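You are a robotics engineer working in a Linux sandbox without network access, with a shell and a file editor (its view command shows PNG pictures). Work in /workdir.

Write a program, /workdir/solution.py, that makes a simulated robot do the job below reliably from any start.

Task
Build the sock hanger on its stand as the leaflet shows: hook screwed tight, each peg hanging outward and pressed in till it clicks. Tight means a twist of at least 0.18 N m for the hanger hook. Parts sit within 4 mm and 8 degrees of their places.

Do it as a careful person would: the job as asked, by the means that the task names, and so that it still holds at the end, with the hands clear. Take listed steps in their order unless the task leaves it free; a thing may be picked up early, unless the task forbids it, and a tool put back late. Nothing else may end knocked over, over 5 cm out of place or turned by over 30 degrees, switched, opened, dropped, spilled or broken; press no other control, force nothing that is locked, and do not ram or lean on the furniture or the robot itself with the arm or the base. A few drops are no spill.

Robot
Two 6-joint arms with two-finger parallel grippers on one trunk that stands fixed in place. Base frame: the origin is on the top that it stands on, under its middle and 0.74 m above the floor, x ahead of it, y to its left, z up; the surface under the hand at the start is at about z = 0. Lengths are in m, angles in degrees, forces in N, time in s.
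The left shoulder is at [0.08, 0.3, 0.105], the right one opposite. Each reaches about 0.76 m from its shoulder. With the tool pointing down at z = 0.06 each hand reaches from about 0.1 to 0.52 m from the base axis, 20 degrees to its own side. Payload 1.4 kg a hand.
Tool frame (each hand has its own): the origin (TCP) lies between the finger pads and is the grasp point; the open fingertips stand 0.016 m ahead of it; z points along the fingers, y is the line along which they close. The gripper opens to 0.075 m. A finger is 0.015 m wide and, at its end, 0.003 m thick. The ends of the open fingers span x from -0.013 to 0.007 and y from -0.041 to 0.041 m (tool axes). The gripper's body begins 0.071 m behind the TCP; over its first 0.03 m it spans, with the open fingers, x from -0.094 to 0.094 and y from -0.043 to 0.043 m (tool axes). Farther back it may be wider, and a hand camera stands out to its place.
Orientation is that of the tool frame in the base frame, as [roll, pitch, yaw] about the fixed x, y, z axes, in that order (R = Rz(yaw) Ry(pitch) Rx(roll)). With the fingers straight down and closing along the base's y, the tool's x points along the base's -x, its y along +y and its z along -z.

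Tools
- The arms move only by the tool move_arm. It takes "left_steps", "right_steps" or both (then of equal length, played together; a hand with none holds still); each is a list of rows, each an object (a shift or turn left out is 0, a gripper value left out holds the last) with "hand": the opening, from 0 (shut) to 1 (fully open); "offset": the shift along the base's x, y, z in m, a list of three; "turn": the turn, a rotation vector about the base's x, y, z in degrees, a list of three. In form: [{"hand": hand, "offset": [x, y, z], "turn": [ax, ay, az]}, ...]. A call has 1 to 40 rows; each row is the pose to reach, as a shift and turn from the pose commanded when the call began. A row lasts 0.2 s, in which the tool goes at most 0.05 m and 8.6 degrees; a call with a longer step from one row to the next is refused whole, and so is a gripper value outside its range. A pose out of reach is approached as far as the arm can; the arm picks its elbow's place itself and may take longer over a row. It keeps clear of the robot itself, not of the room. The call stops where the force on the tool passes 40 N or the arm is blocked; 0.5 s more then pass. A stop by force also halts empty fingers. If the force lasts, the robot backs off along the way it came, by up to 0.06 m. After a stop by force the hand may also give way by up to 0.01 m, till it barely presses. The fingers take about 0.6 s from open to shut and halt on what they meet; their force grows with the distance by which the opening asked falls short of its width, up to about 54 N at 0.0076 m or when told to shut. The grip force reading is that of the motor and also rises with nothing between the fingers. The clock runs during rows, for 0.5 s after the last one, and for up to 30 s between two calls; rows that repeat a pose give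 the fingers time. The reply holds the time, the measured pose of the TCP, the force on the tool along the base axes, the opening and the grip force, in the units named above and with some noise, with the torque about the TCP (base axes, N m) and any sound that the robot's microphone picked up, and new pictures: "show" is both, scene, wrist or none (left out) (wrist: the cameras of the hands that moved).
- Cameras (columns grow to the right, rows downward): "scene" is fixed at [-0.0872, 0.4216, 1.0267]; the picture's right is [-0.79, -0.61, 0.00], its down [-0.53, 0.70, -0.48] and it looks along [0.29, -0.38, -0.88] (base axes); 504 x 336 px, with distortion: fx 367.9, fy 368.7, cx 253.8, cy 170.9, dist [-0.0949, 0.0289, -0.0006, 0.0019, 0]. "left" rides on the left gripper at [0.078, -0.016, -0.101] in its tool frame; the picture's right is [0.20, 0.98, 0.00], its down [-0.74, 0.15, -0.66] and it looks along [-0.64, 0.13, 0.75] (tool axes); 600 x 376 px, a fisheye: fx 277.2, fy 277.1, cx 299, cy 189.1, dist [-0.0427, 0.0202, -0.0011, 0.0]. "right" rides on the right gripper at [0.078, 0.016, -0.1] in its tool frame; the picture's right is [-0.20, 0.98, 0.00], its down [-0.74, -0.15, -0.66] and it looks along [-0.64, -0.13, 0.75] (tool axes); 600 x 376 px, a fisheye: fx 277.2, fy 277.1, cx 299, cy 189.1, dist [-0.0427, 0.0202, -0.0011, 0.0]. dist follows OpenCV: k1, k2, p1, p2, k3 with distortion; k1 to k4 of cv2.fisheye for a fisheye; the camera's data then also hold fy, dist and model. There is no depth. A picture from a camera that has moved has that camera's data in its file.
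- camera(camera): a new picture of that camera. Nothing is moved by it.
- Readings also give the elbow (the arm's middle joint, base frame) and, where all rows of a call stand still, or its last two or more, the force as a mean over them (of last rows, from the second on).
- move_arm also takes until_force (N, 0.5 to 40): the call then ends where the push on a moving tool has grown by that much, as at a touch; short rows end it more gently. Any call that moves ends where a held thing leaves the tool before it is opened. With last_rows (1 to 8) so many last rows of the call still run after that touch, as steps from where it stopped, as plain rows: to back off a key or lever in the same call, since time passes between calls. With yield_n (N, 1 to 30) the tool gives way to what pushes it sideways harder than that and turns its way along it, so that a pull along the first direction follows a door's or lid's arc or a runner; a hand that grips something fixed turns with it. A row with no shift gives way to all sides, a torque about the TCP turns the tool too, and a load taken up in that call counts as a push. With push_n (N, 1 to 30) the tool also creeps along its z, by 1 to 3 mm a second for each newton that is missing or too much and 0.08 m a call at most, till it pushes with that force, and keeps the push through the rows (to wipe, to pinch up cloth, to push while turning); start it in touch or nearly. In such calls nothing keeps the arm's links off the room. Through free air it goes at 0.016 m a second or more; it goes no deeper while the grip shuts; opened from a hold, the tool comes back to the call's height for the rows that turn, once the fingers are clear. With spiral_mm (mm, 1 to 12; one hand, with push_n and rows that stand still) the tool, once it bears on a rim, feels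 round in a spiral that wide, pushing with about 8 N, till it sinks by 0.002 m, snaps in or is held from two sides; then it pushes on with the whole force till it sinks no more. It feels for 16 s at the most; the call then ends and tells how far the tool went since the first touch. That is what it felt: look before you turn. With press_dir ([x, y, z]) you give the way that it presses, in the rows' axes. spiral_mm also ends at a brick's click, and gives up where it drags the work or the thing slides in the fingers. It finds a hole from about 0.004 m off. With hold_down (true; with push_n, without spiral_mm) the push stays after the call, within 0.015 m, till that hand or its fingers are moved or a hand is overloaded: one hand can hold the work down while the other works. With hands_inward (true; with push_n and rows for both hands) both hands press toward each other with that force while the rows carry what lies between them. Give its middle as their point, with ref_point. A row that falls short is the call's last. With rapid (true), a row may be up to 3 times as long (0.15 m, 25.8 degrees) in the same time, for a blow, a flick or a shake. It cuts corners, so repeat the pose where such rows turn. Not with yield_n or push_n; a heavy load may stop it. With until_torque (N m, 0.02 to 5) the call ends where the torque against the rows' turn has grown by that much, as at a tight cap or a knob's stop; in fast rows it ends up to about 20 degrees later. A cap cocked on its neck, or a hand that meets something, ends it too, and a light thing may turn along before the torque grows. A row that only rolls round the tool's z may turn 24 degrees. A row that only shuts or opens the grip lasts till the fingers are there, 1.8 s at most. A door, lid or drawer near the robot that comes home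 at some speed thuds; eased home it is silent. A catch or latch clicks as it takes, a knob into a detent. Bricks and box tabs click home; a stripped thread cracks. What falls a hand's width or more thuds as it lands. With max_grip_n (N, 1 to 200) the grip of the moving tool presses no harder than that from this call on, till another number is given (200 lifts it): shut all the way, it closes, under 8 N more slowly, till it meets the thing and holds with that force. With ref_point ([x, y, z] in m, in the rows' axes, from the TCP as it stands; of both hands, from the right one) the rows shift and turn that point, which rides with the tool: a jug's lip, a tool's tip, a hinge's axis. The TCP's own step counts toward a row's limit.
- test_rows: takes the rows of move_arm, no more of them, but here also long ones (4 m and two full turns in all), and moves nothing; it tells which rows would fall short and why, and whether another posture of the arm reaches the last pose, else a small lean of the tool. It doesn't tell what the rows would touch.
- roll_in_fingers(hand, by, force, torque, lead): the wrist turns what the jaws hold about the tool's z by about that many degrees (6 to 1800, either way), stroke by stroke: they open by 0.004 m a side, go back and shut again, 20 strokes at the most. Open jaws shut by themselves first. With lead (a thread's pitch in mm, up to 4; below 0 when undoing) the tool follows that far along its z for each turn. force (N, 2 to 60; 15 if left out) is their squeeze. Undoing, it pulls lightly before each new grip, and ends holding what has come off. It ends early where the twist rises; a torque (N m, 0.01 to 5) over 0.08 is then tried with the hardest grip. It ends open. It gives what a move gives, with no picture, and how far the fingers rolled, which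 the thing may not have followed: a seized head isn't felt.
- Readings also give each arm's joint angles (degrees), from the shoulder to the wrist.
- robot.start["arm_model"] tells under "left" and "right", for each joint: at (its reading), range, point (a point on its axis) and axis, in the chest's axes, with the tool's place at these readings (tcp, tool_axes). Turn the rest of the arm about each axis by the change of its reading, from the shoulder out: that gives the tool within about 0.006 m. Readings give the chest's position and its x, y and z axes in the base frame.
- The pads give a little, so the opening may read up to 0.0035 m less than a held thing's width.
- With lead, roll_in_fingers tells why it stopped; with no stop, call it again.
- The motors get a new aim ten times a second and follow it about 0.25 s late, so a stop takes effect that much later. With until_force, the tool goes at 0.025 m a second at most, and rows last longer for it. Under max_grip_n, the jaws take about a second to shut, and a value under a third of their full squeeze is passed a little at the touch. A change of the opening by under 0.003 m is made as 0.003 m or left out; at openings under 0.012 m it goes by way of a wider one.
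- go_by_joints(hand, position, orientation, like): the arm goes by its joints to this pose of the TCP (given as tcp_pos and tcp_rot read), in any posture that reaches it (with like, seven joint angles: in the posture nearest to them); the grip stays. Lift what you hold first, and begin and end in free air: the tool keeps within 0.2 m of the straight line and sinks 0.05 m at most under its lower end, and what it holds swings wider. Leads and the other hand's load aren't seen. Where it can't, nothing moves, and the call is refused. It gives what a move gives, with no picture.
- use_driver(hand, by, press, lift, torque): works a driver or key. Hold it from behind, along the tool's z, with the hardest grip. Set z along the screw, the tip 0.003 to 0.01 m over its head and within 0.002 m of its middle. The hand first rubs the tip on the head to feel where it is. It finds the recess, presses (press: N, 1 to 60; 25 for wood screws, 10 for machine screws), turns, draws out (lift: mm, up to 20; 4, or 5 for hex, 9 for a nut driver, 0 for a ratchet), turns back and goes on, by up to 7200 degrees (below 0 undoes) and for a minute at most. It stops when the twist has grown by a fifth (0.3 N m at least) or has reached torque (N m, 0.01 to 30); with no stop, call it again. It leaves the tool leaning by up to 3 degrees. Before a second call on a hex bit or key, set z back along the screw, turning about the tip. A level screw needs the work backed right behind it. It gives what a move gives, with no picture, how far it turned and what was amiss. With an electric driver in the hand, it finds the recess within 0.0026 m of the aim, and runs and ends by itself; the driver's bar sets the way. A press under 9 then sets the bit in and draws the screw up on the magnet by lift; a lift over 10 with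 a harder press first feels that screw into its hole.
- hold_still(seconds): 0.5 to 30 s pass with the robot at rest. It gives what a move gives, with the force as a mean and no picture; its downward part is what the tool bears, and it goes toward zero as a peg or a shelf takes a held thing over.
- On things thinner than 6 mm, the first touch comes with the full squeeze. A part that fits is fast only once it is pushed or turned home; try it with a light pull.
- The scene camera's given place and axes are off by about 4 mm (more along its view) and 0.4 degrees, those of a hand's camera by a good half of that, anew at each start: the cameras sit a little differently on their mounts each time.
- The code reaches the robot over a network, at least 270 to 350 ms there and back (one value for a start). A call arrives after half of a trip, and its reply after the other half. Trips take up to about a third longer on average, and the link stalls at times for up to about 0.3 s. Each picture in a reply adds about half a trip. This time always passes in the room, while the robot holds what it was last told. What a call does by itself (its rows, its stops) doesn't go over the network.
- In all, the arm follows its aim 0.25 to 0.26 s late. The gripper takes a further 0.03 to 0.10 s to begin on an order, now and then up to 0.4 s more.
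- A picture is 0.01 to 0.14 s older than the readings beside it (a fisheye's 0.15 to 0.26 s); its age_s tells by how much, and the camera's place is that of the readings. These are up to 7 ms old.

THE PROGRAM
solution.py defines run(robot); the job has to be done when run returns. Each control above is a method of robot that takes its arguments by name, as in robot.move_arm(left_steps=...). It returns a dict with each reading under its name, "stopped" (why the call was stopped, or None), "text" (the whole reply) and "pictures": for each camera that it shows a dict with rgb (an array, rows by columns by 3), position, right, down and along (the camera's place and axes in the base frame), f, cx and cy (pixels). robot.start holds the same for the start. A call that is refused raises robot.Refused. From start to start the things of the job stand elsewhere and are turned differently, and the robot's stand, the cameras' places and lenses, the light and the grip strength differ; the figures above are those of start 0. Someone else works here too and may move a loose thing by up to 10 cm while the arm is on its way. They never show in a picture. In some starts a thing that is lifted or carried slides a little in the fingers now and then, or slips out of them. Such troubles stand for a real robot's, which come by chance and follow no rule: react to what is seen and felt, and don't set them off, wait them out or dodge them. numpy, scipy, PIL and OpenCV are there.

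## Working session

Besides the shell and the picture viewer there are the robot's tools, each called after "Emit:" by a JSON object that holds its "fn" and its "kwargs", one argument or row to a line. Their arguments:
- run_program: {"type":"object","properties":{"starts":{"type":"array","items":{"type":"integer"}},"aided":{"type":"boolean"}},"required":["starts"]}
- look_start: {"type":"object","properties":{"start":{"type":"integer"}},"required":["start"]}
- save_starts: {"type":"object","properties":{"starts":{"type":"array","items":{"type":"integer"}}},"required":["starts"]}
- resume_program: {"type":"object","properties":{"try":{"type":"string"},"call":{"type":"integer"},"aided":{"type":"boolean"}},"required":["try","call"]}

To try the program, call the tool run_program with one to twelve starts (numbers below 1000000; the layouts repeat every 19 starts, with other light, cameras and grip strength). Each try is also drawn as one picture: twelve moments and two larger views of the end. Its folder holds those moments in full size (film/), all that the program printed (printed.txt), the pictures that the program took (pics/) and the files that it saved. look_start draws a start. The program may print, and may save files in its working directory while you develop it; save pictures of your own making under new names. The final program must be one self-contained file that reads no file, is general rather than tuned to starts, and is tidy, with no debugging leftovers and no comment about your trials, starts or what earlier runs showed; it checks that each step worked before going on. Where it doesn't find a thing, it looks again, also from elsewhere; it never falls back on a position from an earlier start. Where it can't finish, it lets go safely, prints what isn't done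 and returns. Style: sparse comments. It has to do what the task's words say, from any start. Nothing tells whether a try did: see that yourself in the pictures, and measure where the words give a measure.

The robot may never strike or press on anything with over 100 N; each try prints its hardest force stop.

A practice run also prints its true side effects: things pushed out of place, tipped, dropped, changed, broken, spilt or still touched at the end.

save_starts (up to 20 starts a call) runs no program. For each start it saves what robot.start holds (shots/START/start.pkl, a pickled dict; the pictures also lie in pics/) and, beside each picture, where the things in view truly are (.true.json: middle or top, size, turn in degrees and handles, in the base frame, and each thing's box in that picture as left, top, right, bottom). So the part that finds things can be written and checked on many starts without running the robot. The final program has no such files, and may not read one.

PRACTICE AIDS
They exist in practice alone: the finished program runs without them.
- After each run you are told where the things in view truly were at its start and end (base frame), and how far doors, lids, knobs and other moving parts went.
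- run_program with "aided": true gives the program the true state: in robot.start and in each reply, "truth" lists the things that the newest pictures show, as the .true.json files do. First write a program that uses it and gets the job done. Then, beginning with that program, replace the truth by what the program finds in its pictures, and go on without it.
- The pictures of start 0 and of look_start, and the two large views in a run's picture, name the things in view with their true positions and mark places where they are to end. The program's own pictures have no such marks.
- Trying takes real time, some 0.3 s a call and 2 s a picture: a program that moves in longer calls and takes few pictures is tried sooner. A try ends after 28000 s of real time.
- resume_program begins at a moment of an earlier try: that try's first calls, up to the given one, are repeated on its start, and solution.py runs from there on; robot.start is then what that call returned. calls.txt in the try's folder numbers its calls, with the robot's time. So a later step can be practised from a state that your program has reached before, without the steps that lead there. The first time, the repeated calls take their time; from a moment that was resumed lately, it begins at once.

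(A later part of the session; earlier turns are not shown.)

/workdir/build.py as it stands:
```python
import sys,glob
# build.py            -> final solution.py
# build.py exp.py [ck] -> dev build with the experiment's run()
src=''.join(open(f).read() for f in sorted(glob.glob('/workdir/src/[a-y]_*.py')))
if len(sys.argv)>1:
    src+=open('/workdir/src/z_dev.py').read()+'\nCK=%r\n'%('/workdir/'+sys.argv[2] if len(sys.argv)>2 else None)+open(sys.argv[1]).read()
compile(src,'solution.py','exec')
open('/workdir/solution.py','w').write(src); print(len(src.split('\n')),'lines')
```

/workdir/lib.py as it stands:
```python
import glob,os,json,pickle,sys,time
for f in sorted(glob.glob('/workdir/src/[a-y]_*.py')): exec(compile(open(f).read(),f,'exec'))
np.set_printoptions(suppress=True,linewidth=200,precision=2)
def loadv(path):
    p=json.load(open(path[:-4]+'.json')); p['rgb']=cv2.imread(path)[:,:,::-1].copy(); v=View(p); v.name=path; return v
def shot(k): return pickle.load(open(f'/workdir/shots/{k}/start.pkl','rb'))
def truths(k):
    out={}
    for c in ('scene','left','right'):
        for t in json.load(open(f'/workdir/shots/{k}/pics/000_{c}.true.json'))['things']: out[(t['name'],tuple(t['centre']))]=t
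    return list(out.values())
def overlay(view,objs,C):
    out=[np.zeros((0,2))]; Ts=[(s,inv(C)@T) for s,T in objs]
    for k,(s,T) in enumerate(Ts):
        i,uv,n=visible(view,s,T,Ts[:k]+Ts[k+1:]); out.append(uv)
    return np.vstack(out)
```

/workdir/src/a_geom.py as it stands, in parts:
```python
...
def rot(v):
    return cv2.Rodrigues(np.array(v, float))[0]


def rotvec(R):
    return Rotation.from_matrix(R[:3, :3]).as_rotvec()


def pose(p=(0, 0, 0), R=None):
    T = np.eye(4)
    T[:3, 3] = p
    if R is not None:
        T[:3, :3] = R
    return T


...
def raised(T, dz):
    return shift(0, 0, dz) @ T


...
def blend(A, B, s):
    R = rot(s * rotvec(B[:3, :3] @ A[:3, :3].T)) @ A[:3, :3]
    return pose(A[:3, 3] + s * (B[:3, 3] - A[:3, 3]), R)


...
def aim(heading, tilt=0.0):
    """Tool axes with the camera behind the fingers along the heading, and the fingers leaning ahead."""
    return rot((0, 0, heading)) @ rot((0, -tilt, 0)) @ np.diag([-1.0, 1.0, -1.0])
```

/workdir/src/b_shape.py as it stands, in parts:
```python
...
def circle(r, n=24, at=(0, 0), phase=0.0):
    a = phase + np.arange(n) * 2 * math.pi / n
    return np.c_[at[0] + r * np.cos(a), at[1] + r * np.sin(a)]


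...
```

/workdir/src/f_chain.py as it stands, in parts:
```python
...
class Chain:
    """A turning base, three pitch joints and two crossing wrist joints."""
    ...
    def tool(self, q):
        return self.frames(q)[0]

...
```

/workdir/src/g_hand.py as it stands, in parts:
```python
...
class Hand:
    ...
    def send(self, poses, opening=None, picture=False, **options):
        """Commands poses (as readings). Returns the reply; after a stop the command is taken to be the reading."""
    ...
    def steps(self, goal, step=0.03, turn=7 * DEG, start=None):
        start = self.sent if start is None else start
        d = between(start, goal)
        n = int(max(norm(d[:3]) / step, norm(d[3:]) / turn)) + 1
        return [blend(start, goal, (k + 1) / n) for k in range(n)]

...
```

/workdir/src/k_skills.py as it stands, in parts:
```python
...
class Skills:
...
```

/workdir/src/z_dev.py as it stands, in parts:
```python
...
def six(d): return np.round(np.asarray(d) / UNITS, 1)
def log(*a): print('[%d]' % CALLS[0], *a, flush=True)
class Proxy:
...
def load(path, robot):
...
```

Emit:
{"fn": "run_program", "kwargs": {
  "starts": [0,1,2]
}}

```text
start 0: the program ran to its end; ended at 55 s after 46 calls; force stops 0; side effects: none; picture: runs/006_start0/film.png
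truly, at the start (base frame, m): hanger hub middle [0.234, -0.458, 0.031], turned -65.0 degrees; hub cover middle [0.383, -0.424, 0.009], turned -115.0 degrees; hanger arm middle [0.144, 0.115, 0.008], turned -81.0 degrees; hanger arm middle [0.218, 0.207, 0.008], turned -100.0 degrees; hanger arm middle [0.342, 0.169, 0.008], turned -70.0 degrees; hanger arm middle [0.405, 0.166, 0.008], turned -101.0 degrees; hanger arm middle [0.198, 0.368, 0.008], turned -78.0 degrees; hanger arm middle [0.281, 0.329, 0.008], turned -69.0 degrees; hanger arm middle [0.385, 0.335, 0.008], turned -87.0 degrees; hanger arm middle [0.495, 0.372, 0.008], turned -112.0 degrees; hanger hook middle [0.448, -0.275, 0.054], turned -89.0 degrees; sock peg middle [0.218, -0.234, 0.042], turned -89.0 degrees; sock peg middle [0.268, -0.233, 0.042], turned -89.0 degrees; sock peg middle [0.318, -0.232, 0.042], turned -89.0 degrees; sock peg middle [0.368, -0.231, 0.042], turned -89.0 degrees; sock peg middle [0.219, -0.306, 0.042], turned -89.0 degrees
truly, at the end (base frame, m): hanger hub middle [0.234, -0.458, 0.031], turned -65.0 degrees; hub cover middle [0.383, -0.424, 0.009], turned -115.0 degrees; hanger arm middle [0.144, 0.115, 0.008], turned -81.0 degrees; hanger arm middle [0.218, 0.207, 0.008], turned -100.0 degrees; hanger arm middle [0.342, 0.169, 0.008], turned -70.0 degrees; hanger arm middle [0.405, 0.166, 0.008], turned -101.0 degrees; hanger arm middle [0.198, 0.368, 0.008], turned -78.0 degrees; hanger arm middle [0.281, 0.329, 0.008], turned -69.0 degrees; hanger arm middle [0.385, 0.335, 0.008], turned -87.0 degrees; hanger arm middle [0.495, 0.372, 0.008], turned -112.0 degrees; hanger hook middle [0.448, -0.275, 0.054], turned -89.0 degrees; sock peg middle [0.218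, -0.234, 0.042], turned -89.0 degrees; sock peg middle [0.268, -0.233, 0.042], turned -89.0 degrees; sock peg middle [0.318, -0.232, 0.042], turned -89.0 degrees; sock peg middle [0.368, -0.231, 0.042], turned -89.0 degrees; sock peg middle [0.219, -0.306, 0.042], turned -89.0 degrees
] 0.3 3 [-0.27  0.81 -0.6   1.33  0.73 -1.45] [-0.02 -0.11  0.35 -0.27  0.02  0.01] [-2.2 -3.1 -4. ]
[24] 0.6 3 [-0.31  0.08  0.48  1.33  0.33 -1.29] [-0.1   0.11  0.13 -0.25 -0.04 -0.18] [1.1 1.4 0.8]
[25] 1.2 3 [ 0.37 -0.79 -0.78  1.51  3.19 -1.2 ] [-0.17  0.02  0.39 -0.22 -0.19 -0.19] [1.4 0.1 1. ]
[26] 0.15 3 [ 0.17 -0.73 -0.75  1.13  2.36 -0.84] [ 0.22 -0.05  0.3  -0.03  0.5   0.1 ] [-2.  -1.3 -2.2]
[27] 0.3 3 [ 0.22 -0.47 -0.48  0.34  1.51 -0.55] [ 0.18 -0.27  0.1   0.08  0.42 -0.05] [0.5 0.5 1.1]
[28] 0.6 3 [-0.31 -0.62 -0.83  0.03  1.57 -0.63] [ 0.46 -0.15  0.44 -0.29  0.4   0.29] [0.  0.4 0.8]
[29] 1.2 3 [-0.41  0.54  0.19  2.06 -1.41  0.59] [ 0.28 -0.24 -0.12  0.07  0.31 -0.07] [1.8 1.5 1.6]
[30] 0.15 3 [-0.36  0.4   0.26  1.6  -0.83  0.43] [ 0.27 -0.13 -0.15  0.39  0.13  0.12] [-1.4 -0.4 -1.8]
[31] 0.3 3 [ 0.23  0.2   0.14  1.36 -0.75  0.95] [-0.12  0.16 -0.21  0.21  0.02 -0.1 ] [-6.1 -3.6 -4.3]
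[32] 0.6 3 [ 0.78  1.44  0.08  0.72 -0.42  1.11] [-0.12 -0.45  0.32 -0.37 -0.2   0.24] [4.1 2.5 4.7]
[33] 1.2 3 [-0.16  1.47  0.04  2.45 -1.09  2.03] [ 0.3  -0.07  0.19 -0.13  0.22 -0.01] [-1.9 -0.4 -2.1]
[34] 0.15 3 [-0.21  0.88 -0.08  1.53 -0.74  1.58] [ 0.1   0.2   0.12 -0.   -0.04  0.15] [-2.3 -0.5 -2.3]
[35] 0.3 3 [-0.1   0.8   0.43  1.15 -0.46  1.02] [ 0.03 -0.1   0.25 -0.19 -0.22  0.29] [1.4 0.8 0.4]
[36] 0.6 3 [-1.03  1.02 -0.75  1.2  -0.33  1.39] [ 0.06  0.05 -0.05  0.06 -0.11 -0.06] [-4.8 -2.5 -3.8]
[37] 1.2 3 [-0.8  -0.27 -0.1   0.17 -0.45  1.02] [-0.05  0.55 -0.3   0.28 -0.02  0.28] [ 1.7 -0.3  0.5]
[38] 0.0 1 [ 0.4   0.93 -1.3  -1.03 -1.65 -0.18] [-0.04 -0.28  0.07  0.34  0.3   0.19] [ 0.9 -0.1  2. ]
[39] 0.0 1 [ 0.4   0.93 -1.3  -1.03 -1.65 -0.18] [-0.06 -0.28  0.09  0.32  0.29  0.17] [-0.3 -1.4 -0.3]
[40] 0.0 1 [ 0.4   0.93 -1.3  -1.03 -1.65 -0.18] [-0.06 -0.28  0.09  0.32  0.29  0.17] [-0.7 -1.9 -1.3]
[41] 0.0 1 [-0.8   2.13 -2.5   0.17 -0.45 -1.38] [ 0.16 -0.21  0.16 -0.19 -0.08  0.18] [-3.1 -2.4 -3.3]
[42] 0.0 1 [-0.8   2.13 -2.5   0.17 -0.45 -1.38] [ 0.02 -0.21  0.14 -0.17 -0.09  0.15] [-2.  -0.1 -1.4]
[43] 0.0 1 [-0.8   2.13 -2.5   0.17 -0.45 -1.38] [ 0.02 -0.21  0.14 -0.17 -0.09  0.15] [-0.7 -0.6 -1.5]
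[44] 0.0 1 [ 0.4   3.33 -3.7  -1.03  0.75 -2.58] [-0.12 -0.48  0.33 -0.17 -0.18  0.13] [2.1 0.2 2.3]
[45] 0.0 1 [ 0.4   3.33 -3.7  -1.03  0.75 -2.58] [-0.09 -0.48  0.35 -0.19 -0.12  0.24] [ 0.4 -0.4  0.8]
[46] 0.0 1 [ 0.4   3.33 -3.7  -1.03  0.75 -2.58] [-0.08 -0.5   0.37 -0.2  -0.12  0.25] [-0.6 -0.6  0.9]
[46] real 75.90977382659912

start 1: the program ran to its end; ended at 56 s after 46 calls; force stops 0; side effects: none; picture: runs/006_start1/film.png
truly, at the start (base frame, m): hanger hub middle [0.285, -0.426, 0.031], turned -82.0 degrees; hub cover middle [0.456, -0.448, 0.009], turned -103.0 degrees; hanger arm middle [0.176, 0.227, 0.008], turned -95.0 degrees; hanger arm middle [0.257, 0.275, 0.008], turned -122.0 degrees; hanger arm middle [0.341, 0.246, 0.008], turned -62.0 degrees; hanger arm middle [0.437, 0.232, 0.008], turned -70.0 degrees; hanger arm middle [0.209, 0.412, 0.008], turned -98.0 degrees; hanger arm middle [0.273, 0.442, 0.008], turned -68.0 degrees; hanger arm middle [0.343, 0.459, 0.008], turned -96.0 degrees; hanger arm middle [0.414, 0.449, 0.008], turned -81.0 degrees; hanger hook middle [0.504, -0.288, 0.054], turned -97.0 degrees; sock peg middle [0.281, -0.216, 0.042], turned -97.0 degrees; sock peg middle [0.33, -0.222, 0.042], turned -97.0 degrees; sock peg middle [0.38, -0.228, 0.042], turned -97.0 degrees; sock peg middle [0.43, -0.233, 0.042], turned -97.0 degrees; sock peg middle [0.272, -0.288, 0.042], turned -97.0 degrees
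truly, at the end (base frame, m): hanger hub middle [0.285, -0.426, 0.031], turned -82.0 degrees; hub cover middle [0.456, -0.448, 0.009], turned -103.0 degrees; hanger arm middle [0.176, 0.227, 0.008], turned -95.0 degrees; hanger arm middle [0.257, 0.275, 0.008], turned -122.0 degrees; hanger arm middle [0.341, 0.246, 0.008], turned -62.0 degrees; hanger arm middle [0.437, 0.232, 0.008], turned -70.0 degrees; hanger arm middle [0.209, 0.412, 0.008], turned -98.0 degrees; hanger arm middle [0.273, 0.442, 0.008], turned -68.0 degrees; hanger arm middle [0.343, 0.459, 0.008], turned -96.0 degrees; hanger arm middle [0.414, 0.449, 0.008], turned -81.0 degrees; hanger hook middle [0.504, -0.288, 0.054], turned -97.0 degrees; sock peg middle [0.281, -0.216, 0.042], turned -97.0 degrees; sock peg middle [0.33, -0.222, 0.042], turned -97.0 degrees; sock peg middle [0.38, -0.228, 0.042], turned -97.0 degrees; sock peg middle [0.43, -0.233, 0.042], turned -97.0 degrees; sock peg middle [0.272, -0.288, 0.042], turned -97.0 degrees
 0.5]
[23] 0.3 3 [-0.27  0.81 -0.6   1.33  0.73 -1.45] [-0.05  0.19 -0.11  0.01 -0.14  0.07] [2.2 1.  2.4]
[24] 0.6 3 [-0.31  0.08  0.48  1.33  0.33 -1.29] [ 0.12 -0.05  0.23 -0.13  0.26  0.02] [2.9 1.  1.3]
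[25] 1.2 3 [ 0.37 -0.79 -0.78  1.51  3.19 -1.2 ] [-0.08  0.14  0.36 -0.19 -0.34 -0.11] [1.8 0.8 0.4]
[26] 0.15 3 [ 0.17 -0.73 -0.75  1.13  2.36 -0.84] [ 0.09  0.06 -0.11  0.09  0.24 -0.19] [-1.1 -1.5 -2.3]
[27] 0.3 3 [ 0.22 -0.47 -0.48  0.34  1.51 -0.55] [ 0.03 -0.07 -0.09 -0.03  0.39 -0.09] [-0.1  1.   0.4]
[28] 0.6 3 [-0.31 -0.62 -0.83  0.03  1.57 -0.63] [ 0.18  0.02  0.19 -0.07  0.03  0.12] [-0.7  0.6 -0.4]
[29] 1.2 3 [-0.41  0.54  0.19  2.06 -1.41  0.59] [ 0.3  -0.34 -0.08 -0.38  0.37 -0.04] [1.8 0.1 2.9]
[30] 0.15 3 [-0.36  0.4   0.26  1.6  -0.83  0.43] [ 0.23  0.01 -0.07 -0.04  0.04  0.18] [6.6 2.9 3.8]
[31] 0.3 3 [ 0.23  0.2   0.14  1.36 -0.75  0.95] [-0.31  0.01  0.3  -0.33 -0.09 -0.09] [-4.9 -3.1 -5.2]
[32] 0.6 3 [ 0.78  1.44  0.08  0.72 -0.42  1.11] [-0.1  -0.25  0.2  -0.05 -0.29  0.16] [3.8 0.7 3.1]
[33] 1.2 3 [-0.16  1.47  0.04  2.45 -1.09  2.03] [ 0.22 -0.12  0.11  0.    0.16  0.1 ] [-1.  -0.4 -1.5]
[34] 0.15 3 [-0.21  0.88 -0.08  1.53 -0.74  1.58] [0.22 0.07 0.2  0.02 0.3  0.27] [1.3 1.2 1.1]
[35] 0.3 3 [-0.1   0.8   0.43  1.15 -0.46  1.02] [ 0.01  0.08  0.01  0.06 -0.05  0.18] [0.7 0.9 0.1]
[36] 0.6 3 [-1.03  1.02 -0.75  1.2  -0.33  1.39] [-0.04 -0.23  0.45 -0.05 -0.18 -0.25] [-1.4  0.3  0. ]
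[37] 1.2 3 [-0.8  -0.27 -0.1   0.17 -0.45  1.02] [-0.18  0.12  0.12 -0.1  -0.    0.17] [5.9 3.4 4.2]
[38] 0.0 1 [ 0.4   0.93 -1.3  -1.03 -1.65 -0.18] [-0.04 -0.08 -0.15  0.46  0.25  0.28] [ 1.7 -0.4  0.9]
[39] 0.0 1 [ 0.4   0.93 -1.3  -1.03 -1.65 -0.18] [-0.08 -0.09 -0.12  0.44  0.24  0.24] [-0.5 -1.  -1. ]
[40] 0.0 1 [ 0.4   0.93 -1.3  -1.03 -1.65 -0.18] [-0.07 -0.06 -0.16  0.45  0.24  0.25] [-0.8  0.3 -0.4]
[41] 0.0 1 [-0.8   2.13 -2.5   0.17 -0.45 -1.38] [ 0.14 -0.05  0.09 -0.05 -0.36  0.15] [-1.2  0.  -0.4]
[42] 0.0 1 [-0.8   2.13 -2.5   0.17 -0.45 -1.38] [ 0.15 -0.03  0.04 -0.02 -0.35  0.16] [-1.5 -1.1 -2.1]
[43] 0.0 1 [-0.8   2.13 -2.5   0.17 -0.45 -1.38] [ 0.15 -0.03  0.04 -0.02 -0.35  0.16] [-2.1 -0.9 -1.3]
[44] 0.0 1 [ 0.4   3.33 -3.7  -1.03  0.75 -2.58] [ 0.   -0.37  0.59 -0.26  0.06  0.31] [-3.9 -2.  -4.4]
[45] 0.0 1 [ 0.4   3.33 -3.7  -1.03  0.75 -2.58] [-0.03 -0.37  0.56 -0.22 -0.01  0.37] [-2.2 -1.5 -0.2]
[46] 0.0 1 [ 0.4   3.33 -3.7  -1.03  0.75 -2.58] [-0.03 -0.37  0.56 -0.22 -0.01  0.37] [-0.7 -1.5 -1. ]
[46] real 77.80250215530396

start 2: the program ran to its end; ended at 56 s after 46 calls; force stops 0; side effects: none; picture: runs/006_start2/film.png
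truly, at the start (base frame, m): hanger hub middle [0.196, -0.18, 0.031], turned -103.0 degrees; hub cover middle [0.429, -0.217, 0.009], turned -60.0 degrees; hanger arm middle [0.249, 0.478, 0.008], turned -82.0 degrees; hanger arm middle [0.312, 0.477, 0.008], turned -97.0 degrees; hanger arm middle [0.373, 0.465, 0.008], turned -73.0 degrees; hanger arm middle [0.457, 0.392, 0.008], turned -67.0 degrees; hanger arm middle [0.204, 0.555, 0.008], turned -93.0 degrees; hanger arm middle [0.286, 0.604, 0.008], turned -63.0 degrees; hanger arm middle [0.378, 0.593, 0.008], turned -85.0 degrees; hanger arm middle [0.539, 0.566, 0.008], turned -119.0 degrees; hanger hook middle [0.454, 0.009, 0.054], turned -119.0 degrees; sock peg middle [0.275, 0.16, 0.042], turned -119.0 degrees; sock peg middle [0.319, 0.136, 0.042], turned -119.0 degrees; sock peg middle [0.363, 0.112, 0.042], turned -119.0 degrees; sock peg middle [0.406, 0.088, 0.042], turned -119.0 degrees; sock peg middle [0.24, 0.097, 0.042], turned -119.0 degrees
truly, at the end (base frame, m): hanger hub middle [0.196, -0.18, 0.031], turned -103.0 degrees; hub cover middle [0.429, -0.217, 0.009], turned -60.0 degrees; hanger arm middle [0.249, 0.478, 0.008], turned -82.0 degrees; hanger arm middle [0.312, 0.477, 0.008], turned -97.0 degrees; hanger arm middle [0.373, 0.465, 0.008], turned -73.0 degrees; hanger arm middle [0.457, 0.392, 0.008], turned -67.0 degrees; hanger arm middle [0.204, 0.555, 0.008], turned -93.0 degrees; hanger arm middle [0.286, 0.604, 0.008], turned -63.0 degrees; hanger arm middle [0.378, 0.593, 0.008], turned -85.0 degrees; hanger arm middle [0.539, 0.566, 0.008], turned -119.0 degrees; hanger hook middle [0.454, 0.009, 0.054], turned -119.0 degrees; sock peg middle [0.275, 0.16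, 0.042], turned -119.0 degrees; sock peg middle [0.319, 0.136, 0.042], turned -119.0 degrees; sock peg middle [0.363, 0.112, 0.042], turned -119.0 degrees; sock peg middle [0.406, 0.088, 0.042], turned -119.0 degrees; sock peg middle [0.24, 0.097, 0.042], turned -119.0 degrees
[23] 0.3 3 [-0.27  0.81 -0.6   1.33  0.73 -1.45] [-0.21  0.12 -0.09 -0.14 -0.08  0.03] [2.4 0.2 2.7]
[24] 0.6 3 [-0.31  0.08  0.48  1.33  0.33 -1.29] [ 0.08 -0.03  0.25 -0.05  0.13  0.16] [4.4 1.9 2.6]
[25] 1.2 3 [ 0.37 -0.79 -0.78  1.51  3.19 -1.2 ] [-0.09  0.22 -0.35  0.42 -0.05  0.07] [4.3 2.1 4.3]
[26] 0.15 3 [ 0.17 -0.73 -0.75  1.13  2.36 -0.84] [-0.17 -0.05  0.19 -0.19  0.05 -0.15] [2.7 1.5 2.3]
[27] 0.3 3 [ 0.22 -0.47 -0.48  0.34  1.51 -0.55] [ 0.04 -0.11  0.08 -0.25  0.29 -0.07] [0.5 0.2 1.5]
[28] 0.6 3 [-0.31 -0.62 -0.83  0.03  1.57 -0.63] [ 0.15 -0.04  0.34 -0.17  0.02  0.09] [0.6 0.1 0.4]
[29] 1.2 3 [-0.41  0.54  0.19  2.06 -1.41  0.59] [ 0.14 -0.45 -0.01 -0.03  0.29  0.17] [ 1.  -0.3  0.8]
[30] 0.15 3 [-0.36  0.4   0.26  1.6  -0.83  0.43] [-0.18 -0.25 -0.06  0.35 -0.35  0.17] [-0.2  0.1 -0.8]
[31] 0.3 3 [ 0.23  0.2   0.14  1.36 -0.75  0.95] [-0.25  0.05 -0.27  0.31 -0.29 -0.13] [-5.2 -2.4 -5.1]
[32] 0.6 3 [ 0.78  1.44  0.08  0.72 -0.42  1.11] [-0.17 -0.33 -0.08  0.21 -0.13  0.1 ] [-0.9 -0.8 -0.4]
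[33] 1.2 3 [-0.16  1.47  0.04  2.45 -1.09  2.03] [ 0.16 -0.09  0.07 -0.27  0.15 -0.14] [4.1 1.9 3.9]
[34] 0.15 3 [-0.21  0.88 -0.08  1.53 -0.74  1.58] [ 0.01 -0.02  0.12  0.03 -0.19  0.07] [2.7 0.7 1.3]
[35] 0.3 3 [-0.1   0.8   0.43  1.15 -0.46  1.02] [-0.07  0.   -0.17  0.34 -0.28  0.1 ] [-0.5 -0.3  0.9]
[36] 0.6 3 [-1.03  1.02 -0.75  1.2  -0.33  1.39] [ 0.02 -0.13  0.4  -0.2  -0.29 -0.  ] [-4.6 -2.6 -5. ]
[37] 1.2 3 [-0.8  -0.27 -0.1   0.17 -0.45  1.02] [-0.15  0.01  0.2   0.05 -0.28  0.19] [2.1 1.6 1.7]
[38] 0.0 1 [ 0.4   0.93 -1.3  -1.03 -1.65 -0.18] [-0.31 -0.67  0.49  0.03 -0.02  0.23] [-4.5 -2.7 -4.3]
[39] 0.0 1 [ 0.4   0.93 -1.3  -1.03 -1.65 -0.18] [-0.33 -0.67  0.48  0.05 -0.02  0.22] [-1.6 -1.1 -1.3]
[40] 0.0 1 [ 0.4   0.93 -1.3  -1.03 -1.65 -0.18] [-0.33 -0.67  0.48  0.05 -0.02  0.22] [-1.5 -1.1 -0.5]
[41] 0.0 1 [-0.8   2.13 -2.5   0.17 -0.45 -1.38] [ 0.2  -0.46  0.51 -0.15 -0.34  0.21] [-1.6 -0.8 -1.7]
[42] 0.0 1 [-0.8   2.13 -2.5   0.17 -0.45 -1.38] [ 0.2  -0.56  0.62 -0.28 -0.36  0.21] [-0.5 -0.8 -0.5]
[43] 0.0 1 [-0.8   2.13 -2.5   0.17 -0.45 -1.38] [ 0.2  -0.56  0.62 -0.28 -0.36  0.21] [-2.  -0.3 -0.7]
[44] 0.0 1 [ 0.4   3.33 -3.7  -1.03  0.75 -2.58] [-0.15 -0.46  0.45  0.02 -0.27  0.44] [ 0.3 -0.6  2. ]
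[45] 0.0 1 [ 0.4   3.33 -3.7  -1.03  0.75 -2.58] [-0.13 -0.46  0.47 -0.   -0.27  0.45] [-0.6 -0.7 -0.5]
[46] 0.0 1 [ 0.4   3.33 -3.7  -1.03  0.75 -2.58] [-0.13 -0.46  0.47 -0.   -0.27  0.45] [-1.  -0.3 -1. ]
[46] real 80.40084838867188
```

```bash
cd /workdir && python3 -c "import matplotlib; print(matplotlib.__version__)"; cat > t16.py <<'EOF'
import pickle,numpy as np,cv2
DEG=np.pi/180
im=np.full((900,1500,3),255,np.uint8)
np.set_printoptions(suppress=True,linewidth=200,precision=2)
for s in range(3):
    o=pickle.load(open(f'runs/006_start{s}/id.pkl','rb'))
    C=np.array([r[2] for r in o])/DEG; Q=np.array([r[3] for r in o])/DEG; n=np.array([r[1] for r in o])
    for j in range(6):
        x=C[1:,j]-Q[:-1,j]; y=Q[1:,j]-C[1:,j]
        ox,oy=250+500*(j%3),225+450*(j//3)
        cv2.line(im,(ox-240,oy),(ox+240,oy),(0,0,0)); cv2.line(im,(ox,oy-210),(ox,oy+210),(0,0,0)); cv2.line(im,(ox-60,oy-180),(ox+60,oy+180),(180,180,180))
        for a,b,k in zip(x,y,n[1:]):
            cv2.circle(im,(int(ox+np.clip(a,-2.3,2.3)*100),int(oy-b*300)),4,[(255,0,0),(0,150,0),(0,0,255)][s],-1 if k==1 else 1)
        # regression
        dc=np.diff(C[:,j]); e=Q[:,j]-C[:,j]
        A=np.c_[np.ones(len(dc)),np.tanh(dc/.3),dc,e[:-1]]; w=np.linalg.lstsq(A,e[1:],rcond=None)[0]
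        print(s,j,w,'sd',np.std(e[1:]).round(2),np.std(e[1:]-A@w).round(2))
cv2.imwrite('v/a.png',im)
EOF
python3 t16.py
```

```text
0 0 [ 0.04 -0.2   0.04  0.41] sd 0.18 0.12
0 1 [-0.07 -0.07 -0.2   0.27] sd 0.26 0.18
0 2 [ 0.14 -0.06 -0.02  0.01] sd 0.21 0.2
0 3 [-0.06 -0.21  0.08  0.1 ] sd 0.24 0.22
0 4 [ 0.04 -0.15 -0.04  0.35] sd 0.21 0.13
0 5 [ 0.06 -0.13  0.    0.23] sd 0.15 0.11
1 0 [ 0.02 -0.24  0.12  0.39] sd 0.15 0.11
1 1 [-0.04 -0.3   0.12  0.29] sd 0.22 0.13
1 2 [ 0.1  -0.18  0.02  0.37] sd 0.23 0.19
1 3 [-0.07 -0.16  0.03  0.3 ] sd 0.21 0.19
1 4 [ 0.01 -0.12 -0.08  0.31] sd 0.21 0.15
1 5 [ 0.08 -0.18  0.04  0.27] sd 0.16 0.11
2 0 [-0.01 -0.12 -0.04  0.47] sd 0.16 0.12
2 1 [-0.07 -0.09 -0.09  0.53] sd 0.28 0.19
2 2 [ 0.1   0.06 -0.09  0.32] sd 0.27 0.25
2 3 [-0.03 -0.05 -0.03  0.06] sd 0.22 0.21
2 4 [-0.07 -0.08 -0.06  0.31] sd 0.2 0.16
2 5 [ 0.06 -0.16  0.04  0.39] sd 0.18 0.13Traceback (most recent call last):
  File "<string>", line 1, in <module>
    import matplotlib; print(matplotlib.__version__)
    ^^^^^^^^^^^^^^^^^
ModuleNotFoundError: No module named 'matplotlib'
```

View /workdir/v/a.png

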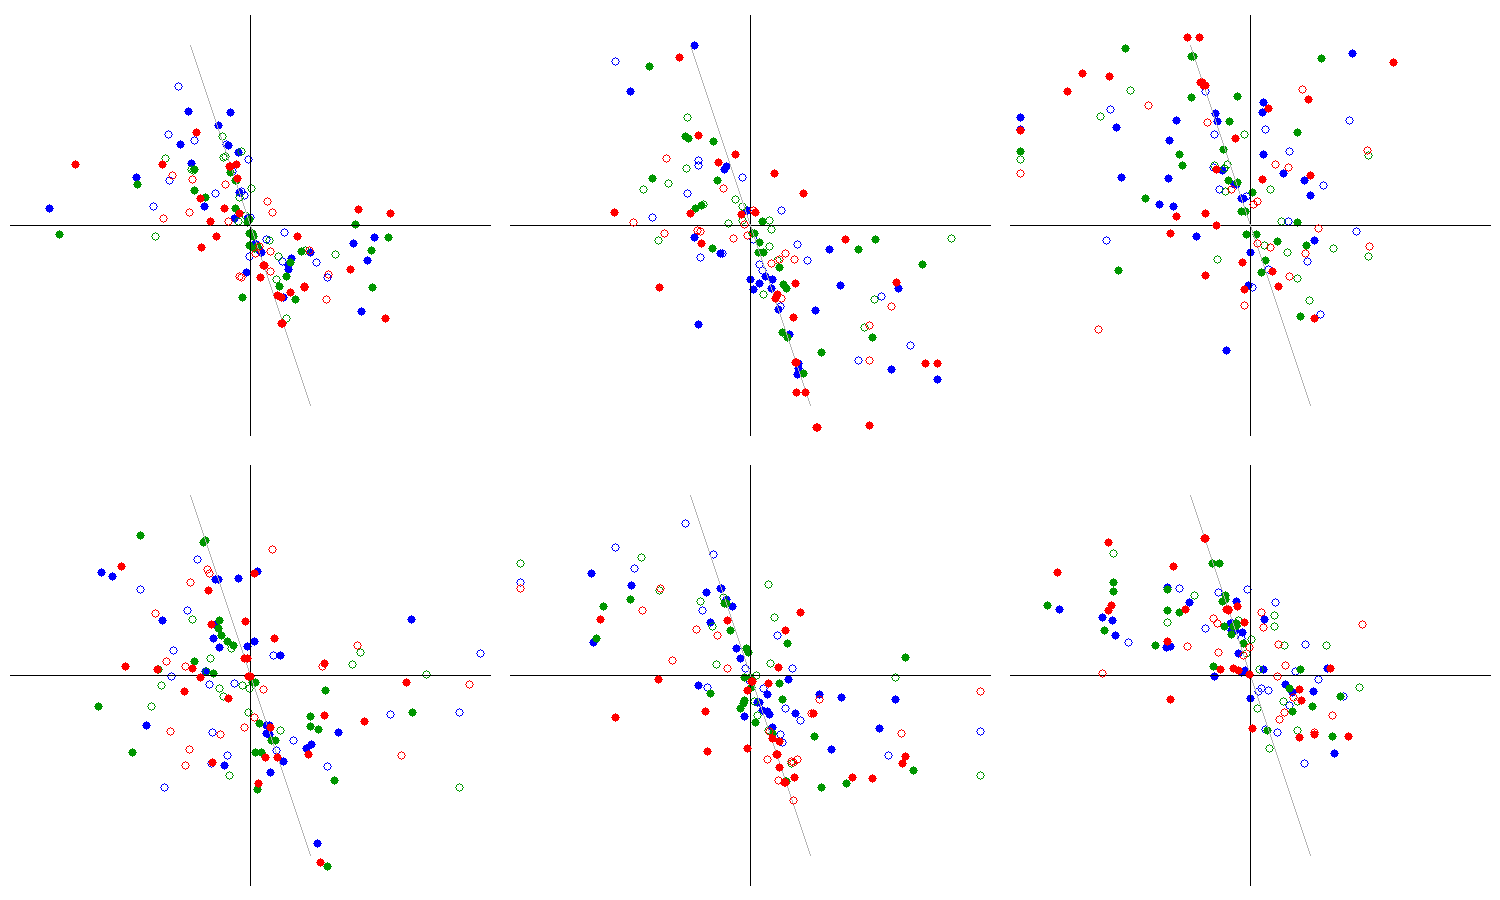

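```bash
cd /workdir && cat > t17.py <<'EOF'
from lib import *
for s in range(3):
    S=shot(s); ch=Chain(S['arm_model']['right'],np.array(S['chest position']))
    o=pickle.load(open(f'runs/006_start{s}/id.pkl','rb'))
    C=[ch.tool(r[2]) for r in o]; Q=[ch.tool(r[3]) for r in o]
    def d(A,B): return np.r_[(B[:3,3]-A[:3,3])*1000, rotvec(B[:3,:3]@A[:3,:3].T)/DEG]
    E=np.array([d(c,q) for c,q in zip(C,Q)]); print('mean',E.mean(0),'sd',E.std(0))
    if s==0:
      for k in range(1,len(o)): print(k,o[k][0],o[k][1],'cmd',d(C[k-1],C[k]).round(1),'moved',d(Q[k-1],Q[k]).round(1),'err',E[k].round(1))
    J=np.array([r[3]-r[2] for r in o]); print(np.corrcoef(J.T))
EOF
python3 t17.py
```

```text
mean [-0.56  0.01 -0.05 -0.01  0.01 -0.03] sd [0.78 1.05 1.27 0.2  0.28 0.21]
1 0.15 1 cmd [-1.5  1.6  2.1  0.2 -0.3  0.4] moved [-0.2  0.9  2.7  0.1 -0.2  0.5] err [ 1.3 -0.6 -1.8 -0.1  0.5 -0.2]
2 0.3 1 cmd [-0.6 -5.8  0.1 -0.5  0.6 -0.6] moved [-0.9 -3.6  1.5 -0.  -0.1 -0.3] err [ 0.9  1.5 -0.4  0.3 -0.2  0.1]
3 0.6 1 cmd [ 3.4  0.5  5.4  0.4 -1.4 -0.1] moved [ 0.7  0.2  3.  -0.1 -0.5  0. ] err [-1.8  1.3 -2.7 -0.1  0.6  0.2]
4 1.2 1 cmd [-9.9  1.4 -3.  -1.6  1.3  1.5] moved [-8.   0.2 -0.5 -1.4  1.   1.1] err [ 0.1  0.  -0.3  0.   0.2 -0.3]
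5 0.15 1 cmd [ 2.1  0.5 -3.3  0.3  0.3 -0.5] moved [ 0.6  0.9 -1.8  0.2 -0.1 -0.3] err [-1.4  0.5  1.3 -0.1 -0.1 -0. ]
6 0.3 1 cmd [ 1.3 -1.7 -1.4  0.2  0.2 -0.7] moved [ 1.3 -1.5 -2.5  0.2  0.2 -0.5] err [-1.3  0.6  0.2 -0.1 -0.1  0.2]
7 0.6 1 cmd [12.8 -5.4  0.4  0.7 -1.  -2.2] moved [12.2 -7.   0.3  0.6 -0.8 -2.3] err [-1.9 -0.9  0.  -0.2  0.2  0.1]
8 1.2 1 cmd [-0.6 -5.1  7.6 -0.4 -1.6 -1.4] moved [ 1.3 -3.3  5.2 -0.4 -1.3 -1.1] err [-0.   0.8 -2.4 -0.3  0.4  0.4]
9 0.15 1 cmd [-1.2  4.7 -3.1  0.1  0.6  1. ] moved [-0.7  2.3 -1.2  0.2 -0.1  0.4] err [ 0.5 -1.5 -0.5 -0.2 -0.2 -0.2]
10 0.3 1 cmd [ 0.9  3.2  0.5  0.4 -0.5  0.5] moved [-0.4  3.4  0.9  0.6 -0.1  0.5] err [-0.8 -1.3 -0.1 -0.   0.1 -0.1]
11 0.6 1 cmd [-0.6 -1.   0.8  0.8  0.8  0.7] moved [-0.9  0.9  1.5  0.9  0.5  0.9] err [-1.1  0.6  0.6  0.1 -0.2  0.1]
12 1.2 1 cmd [ 7.  11.3  4.2  0.  -1.7  1.8] moved [ 6.9  8.1  4.8  0.1 -1.4  1.1] err [-1.2 -2.5  1.2  0.2  0.  -0.5]
13 0.15 1 cmd [-4.2 -0.3 -2.1 -0.3  0.4  0. ] moved [-3.7  1.5 -2.8 -0.3  0.5  0.4] err [-0.7 -0.8  0.5  0.1  0.1 -0.2]
14 0.3 1 cmd [-5.  -3.7 -2.3 -0.3  0.8 -0.6] moved [-4.8 -4.  -3.5 -0.3  0.8 -0.5] err [-0.6 -1.1 -0.7  0.1  0.  -0.1]
15 0.6 1 cmd [ 2.  -0.2  3.7 -0.4 -1.3  0.7] moved [ 1.4  0.   3.4 -0.5 -0.8  0.7] err [-1.2 -0.8 -1.   0.   0.5 -0.1]
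16 1.2 1 cmd [-4.4 -3.5 -2.8  0.2  1.4  1.7] moved [-3.7 -1.1 -1.7  0.1  0.7  1.8] err [-0.4  1.6  0.  -0.1 -0.3  0. ]
17 0.15 1 cmd [-0.7  1.2 -3.8 -0.1  0.7 -0.7] moved [-1.5  0.8 -2.7 -0.   0.5 -0.4] err [-1.3  1.2  1.1 -0.  -0.5  0.3]
18 0.3 1 cmd [ 0.7  0.9 -1.2  0.1  0.3 -0.6] moved [ 0.7  1.3 -1.7  0.1  0.7 -0.7] err [-1.2  1.6  0.6 -0.  -0.1  0.3]
19 0.6 3 cmd [ -6.1   2.2 -15.2  -0.7   3.5   0.6] moved [ -4.    0.7 -13.1  -0.6   2.7   0.3] err [ 0.8  0.1  2.8  0.1 -0.8  0. ]
20 1.2 3 cmd [ 9.  -7.  12.8 -1.  -2.5 -0.2] moved [ 6.8 -5.7  9.3 -0.8 -1.5 -0.1] err [-1.4  1.3 -0.8  0.2  0.2  0.2]
21 0.15 3 cmd [-1.  -0.   0.8  0.2 -0.4 -0.6] moved [ 0.4 -0.4  0.2 -0.  -0.4 -0.3] err [ 0.   1.  -1.3 -0.1  0.2  0.4]
22 0.3 3 cmd [-3.1  0.8 -3.3 -0.4  0.3  0.2] moved [-3.1 -0.4 -2.9 -0.3  0.1 -0.3] err [ 0.  -0.2 -0.9 -0.  -0.  -0. ]
23 0.6 3 cmd [-4.3 -1.1 -1.2  0.2  0.5 -0. ] moved [-3.3 -1.1 -1.4  0.2  0.5  0.1] err [ 1.1 -0.2 -1.1 -0.  -0.   0.1]
24 1.2 3 cmd [ 3.1 -2.8 11.7 -1.3 -2.9 -0.6] moved [ 2.3 -3.3 10.8 -1.3 -2.7 -0.6] err [ 0.2 -0.7 -2.  -0.   0.2  0.1]
25 0.15 3 cmd [ 0.6  2.  -0.2  0.9  0.2 -0.2] moved [-0.3  2.3  0.5  0.5 -0.  -0.3] err [-0.7 -0.4 -1.2 -0.5 -0.  -0.1]
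26 0.3 3 cmd [ 1.2  4.1 -2.1  0.9  0.2  0.2] moved [ 1.   3.8  0.2  1.1 -0.1  0.3] err [-0.9 -0.7  1.1 -0.3 -0.3  0. ]
27 0.6 3 cmd [ 3.5 -2.3  3.1  0.3 -0.7 -0.5] moved [ 3.1 -0.   0.9  0.4 -0.6 -0.5] err [-1.2  1.6 -1.1 -0.2 -0.1  0. ]
28 1.2 3 cmd [-12.7   3.4 -14.2   0.8   5.3   0. ] moved [-12.1   2.3 -11.2   0.9   5.    0.2] err [-0.7  0.6  1.9 -0.1 -0.4  0.2]
29 0.15 3 cmd [ 2.  -0.6  0.8 -0.3 -0.8 -0. ] moved [ 0.8 -0.6  0.1 -0.2 -0.3 -0.2] err [-1.9  0.5  1.2 -0.1  0.1  0.1]
30 0.3 3 cmd [-1.   3.8  2.1  0.4 -0.4  0.1] moved [ 1.3  2.5  0.8  0.4 -0.4 -0.1] err [ 0.4 -0.8 -0.1 -0.1  0.1 -0. ]
31 0.6 3 cmd [ 2.8  4.6 -6.6 -0.5  0.4  0.3] moved [ 2.3  5.3 -5.1  0.1 -0.   0. ] err [-0.1 -0.1  1.4  0.5 -0.3 -0.3]
32 1.2 3 cmd [-4.5 -6.3 -1.3 -0.   2.  -1.5] moved [-5.2 -5.2 -3.2 -0.7  2.2 -1. ] err [-0.8  1.  -0.5 -0.2 -0.1  0.2]
33 0.15 3 cmd [ 3.7  0.1  4.8  0.4 -1.7  0.2] moved [ 4.  -0.1  3.5  0.5 -1.2 -0. ] err [-0.5  0.8 -1.8 -0.1  0.3 -0. ]
34 0.3 3 cmd [ 0.2 -0.5 -1.9 -0.4 -0.2  0.5] moved [ 0.1 -0.4 -0.6 -0.1 -0.4  0.4] err [-0.6  0.8 -0.5  0.3  0.1 -0.2]
35 0.6 3 cmd [ 6.2 -3.5  4.8  0.5 -0.8 -1.3] moved [ 6.4 -3.8  5.2  0.2 -0.8 -1. ] err [-0.4  0.6 -0.1  0.   0.1  0.2]
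36 1.2 3 cmd [-0.5  1.5  5.4  0.8 -1.5  0.6] moved [ 0.4  1.1  3.5  0.6 -1.1  0.2] err [ 0.5  0.2 -2.  -0.1  0.5 -0.3]
37 0.0 1 cmd [ 4.1 14.   0.5  1.1 -0.8  2.8] moved [ 2.2 11.9  3.5  1.  -1.4  2.7] err [-1.3 -1.9  1.  -0.2  0.  -0.3]
38 0.0 1 cmd [0. 0. 0. 0. 0. 0.] moved [ 0.1 -0.1 -0.1 -0.   0.   0. ] err [-1.2 -2.   0.9 -0.2  0.  -0.3]
39 0.0 1 cmd [0. 0. 0. 0. 0. 0.] moved [0. 0. 0. 0. 0. 0.] err [-1.2 -2.   0.9 -0.2  0.  -0.3]
40 0.0 1 cmd [  6.6 -10.4  -2.5  -1.9   0.2  -0.6] moved [ 7.1 -7.2 -2.7 -1.5  0.1 -0.3] err [-0.7  1.2  0.7  0.2 -0.1  0. ]
41 0.0 1 cmd [0. 0. 0. 0. 0. 0.] moved [ 0.4 -0.8  0.1 -0.   0.  -0.1] err [-0.3  0.4  0.8  0.2 -0.1 -0.1]
42 0.0 1 cmd [0. 0. 0. 0. 0. 0.] moved [0. 0. 0. 0. 0. 0.] err [-0.3  0.4  0.8  0.2 -0.1 -0.1]
43 0.0 1 cmd [ 7.4  8.2  0.2 -0.8 -1.9  1.8] moved [ 6.9  7.1  0.9 -0.7 -1.9  1.7] err [-0.8 -0.7  1.5  0.3 -0.2 -0.2]
44 0.0 1 cmd [0. 0. 0. 0. 0. 0.] moved [ 0.   0.1 -0.1  0.  -0.  -0.1] err [-0.8 -0.6  1.4  0.3 -0.2 -0.3]
45 0.0 1 cmd [0. 0. 0. 0. 0. 0.] moved [-0.1  0.  -0.   0.  -0.  -0. ] err [-0.9 -0.6  1.4  0.3 -0.2 -0.3]
[[ 1.   -0.04 -0.   -0.13  0.51 -0.04]
 [-0.04  1.   -0.59  0.36 -0.24 -0.26]
 [-0.   -0.59  1.   -0.67 -0.05  0.15]
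 [-0.13  0.36 -0.67  1.    0.12  0.02]
 [ 0.51 -0.24 -0.05  0.12  1.    0.01]
 [-0.04 -0.26  0.15  0.02  0.01  1.  ]]
mean [-0.22  0.01 -0.41  0.02  0.07 -0.09] sd [0.89 0.96 1.17 0.17 0.27 0.21]
[[ 1.   -0.13 -0.02 -0.13  0.3   0.07]
 [-0.13  1.   -0.6   0.35 -0.09  0.14]
 [-0.02 -0.6   1.   -0.6  -0.28 -0.01]
 [-0.13  0.35 -0.6   1.    0.14  0.24]
 [ 0.3  -0.09 -0.28  0.14  1.    0.14]
 [ 0.07  0.14 -0.01  0.24  0.14  1.  ]]
mean [-0.59 -0.16  0.02  0.12  0.08 -0.07] sd [0.99 1.07 1.14 0.16 0.24 0.23]
[[ 1.   -0.02  0.2  -0.46  0.31 -0.04]
 [-0.02  1.   -0.71  0.28 -0.07 -0.42]
 [ 0.2  -0.71  1.   -0.65 -0.16  0.29]
 [-0.46  0.28 -0.65  1.   -0.15  0.04]
 [ 0.31 -0.07 -0.16 -0.15  1.    0.08]
 [-0.04 -0.42  0.29  0.04  0.08  1.  ]]
```

```bash
cd /workdir && cat > exp/e2.py <<'EOF'
def run(robot):
    robot=Proxy(robot)
    job=Skills(robot); rng=np.random.default_rng(3); out=[]
    h=job.hands[1]; T=pose((0.38,-0.12,0.2),aim(35*DEG,25*DEG))
    def d(A,B): return np.r_[(B[:3,3]-A[:3,3]), rotvec(B[:3,:3]@A[:3,:3].T)]
    def add(A,e): return pose(A[:3,3]+e[:3],rot(e[3:])@A[:3,:3])
    h.send(h.steps(T))
    for trial,(g,n) in enumerate([(1,1),(.6,1),(1,3),(1,1),(.6,1),(1,3)]):
        G=add(T,np.r_[rng.standard_normal(3)*.01,rng.standard_normal(3)*.03])
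        h.send(h.steps(G,.01)); log('--- g',g,n,six(d(G,h.read)))
        for k in range(5):
            C=add(h.sent,g*d(h.read,G)); h.send([blend(h.sent,C,(i+1)/n) for i in range(n)]); log(six(d(G,h.read)),'cmd',six(d(G,h.sent)))
        n=[1,3,8][trial%3]
        for k in range(2):
            G=raised(G,-.004); C=raised(h.sent,-.004); h.send([blend(h.sent,C,(i+1)/n) for i in range(n)]); log('down',n,six(d(G,h.read)))
EOF
python3 build.py exp/e2.py
```

```text
1507 lines
```

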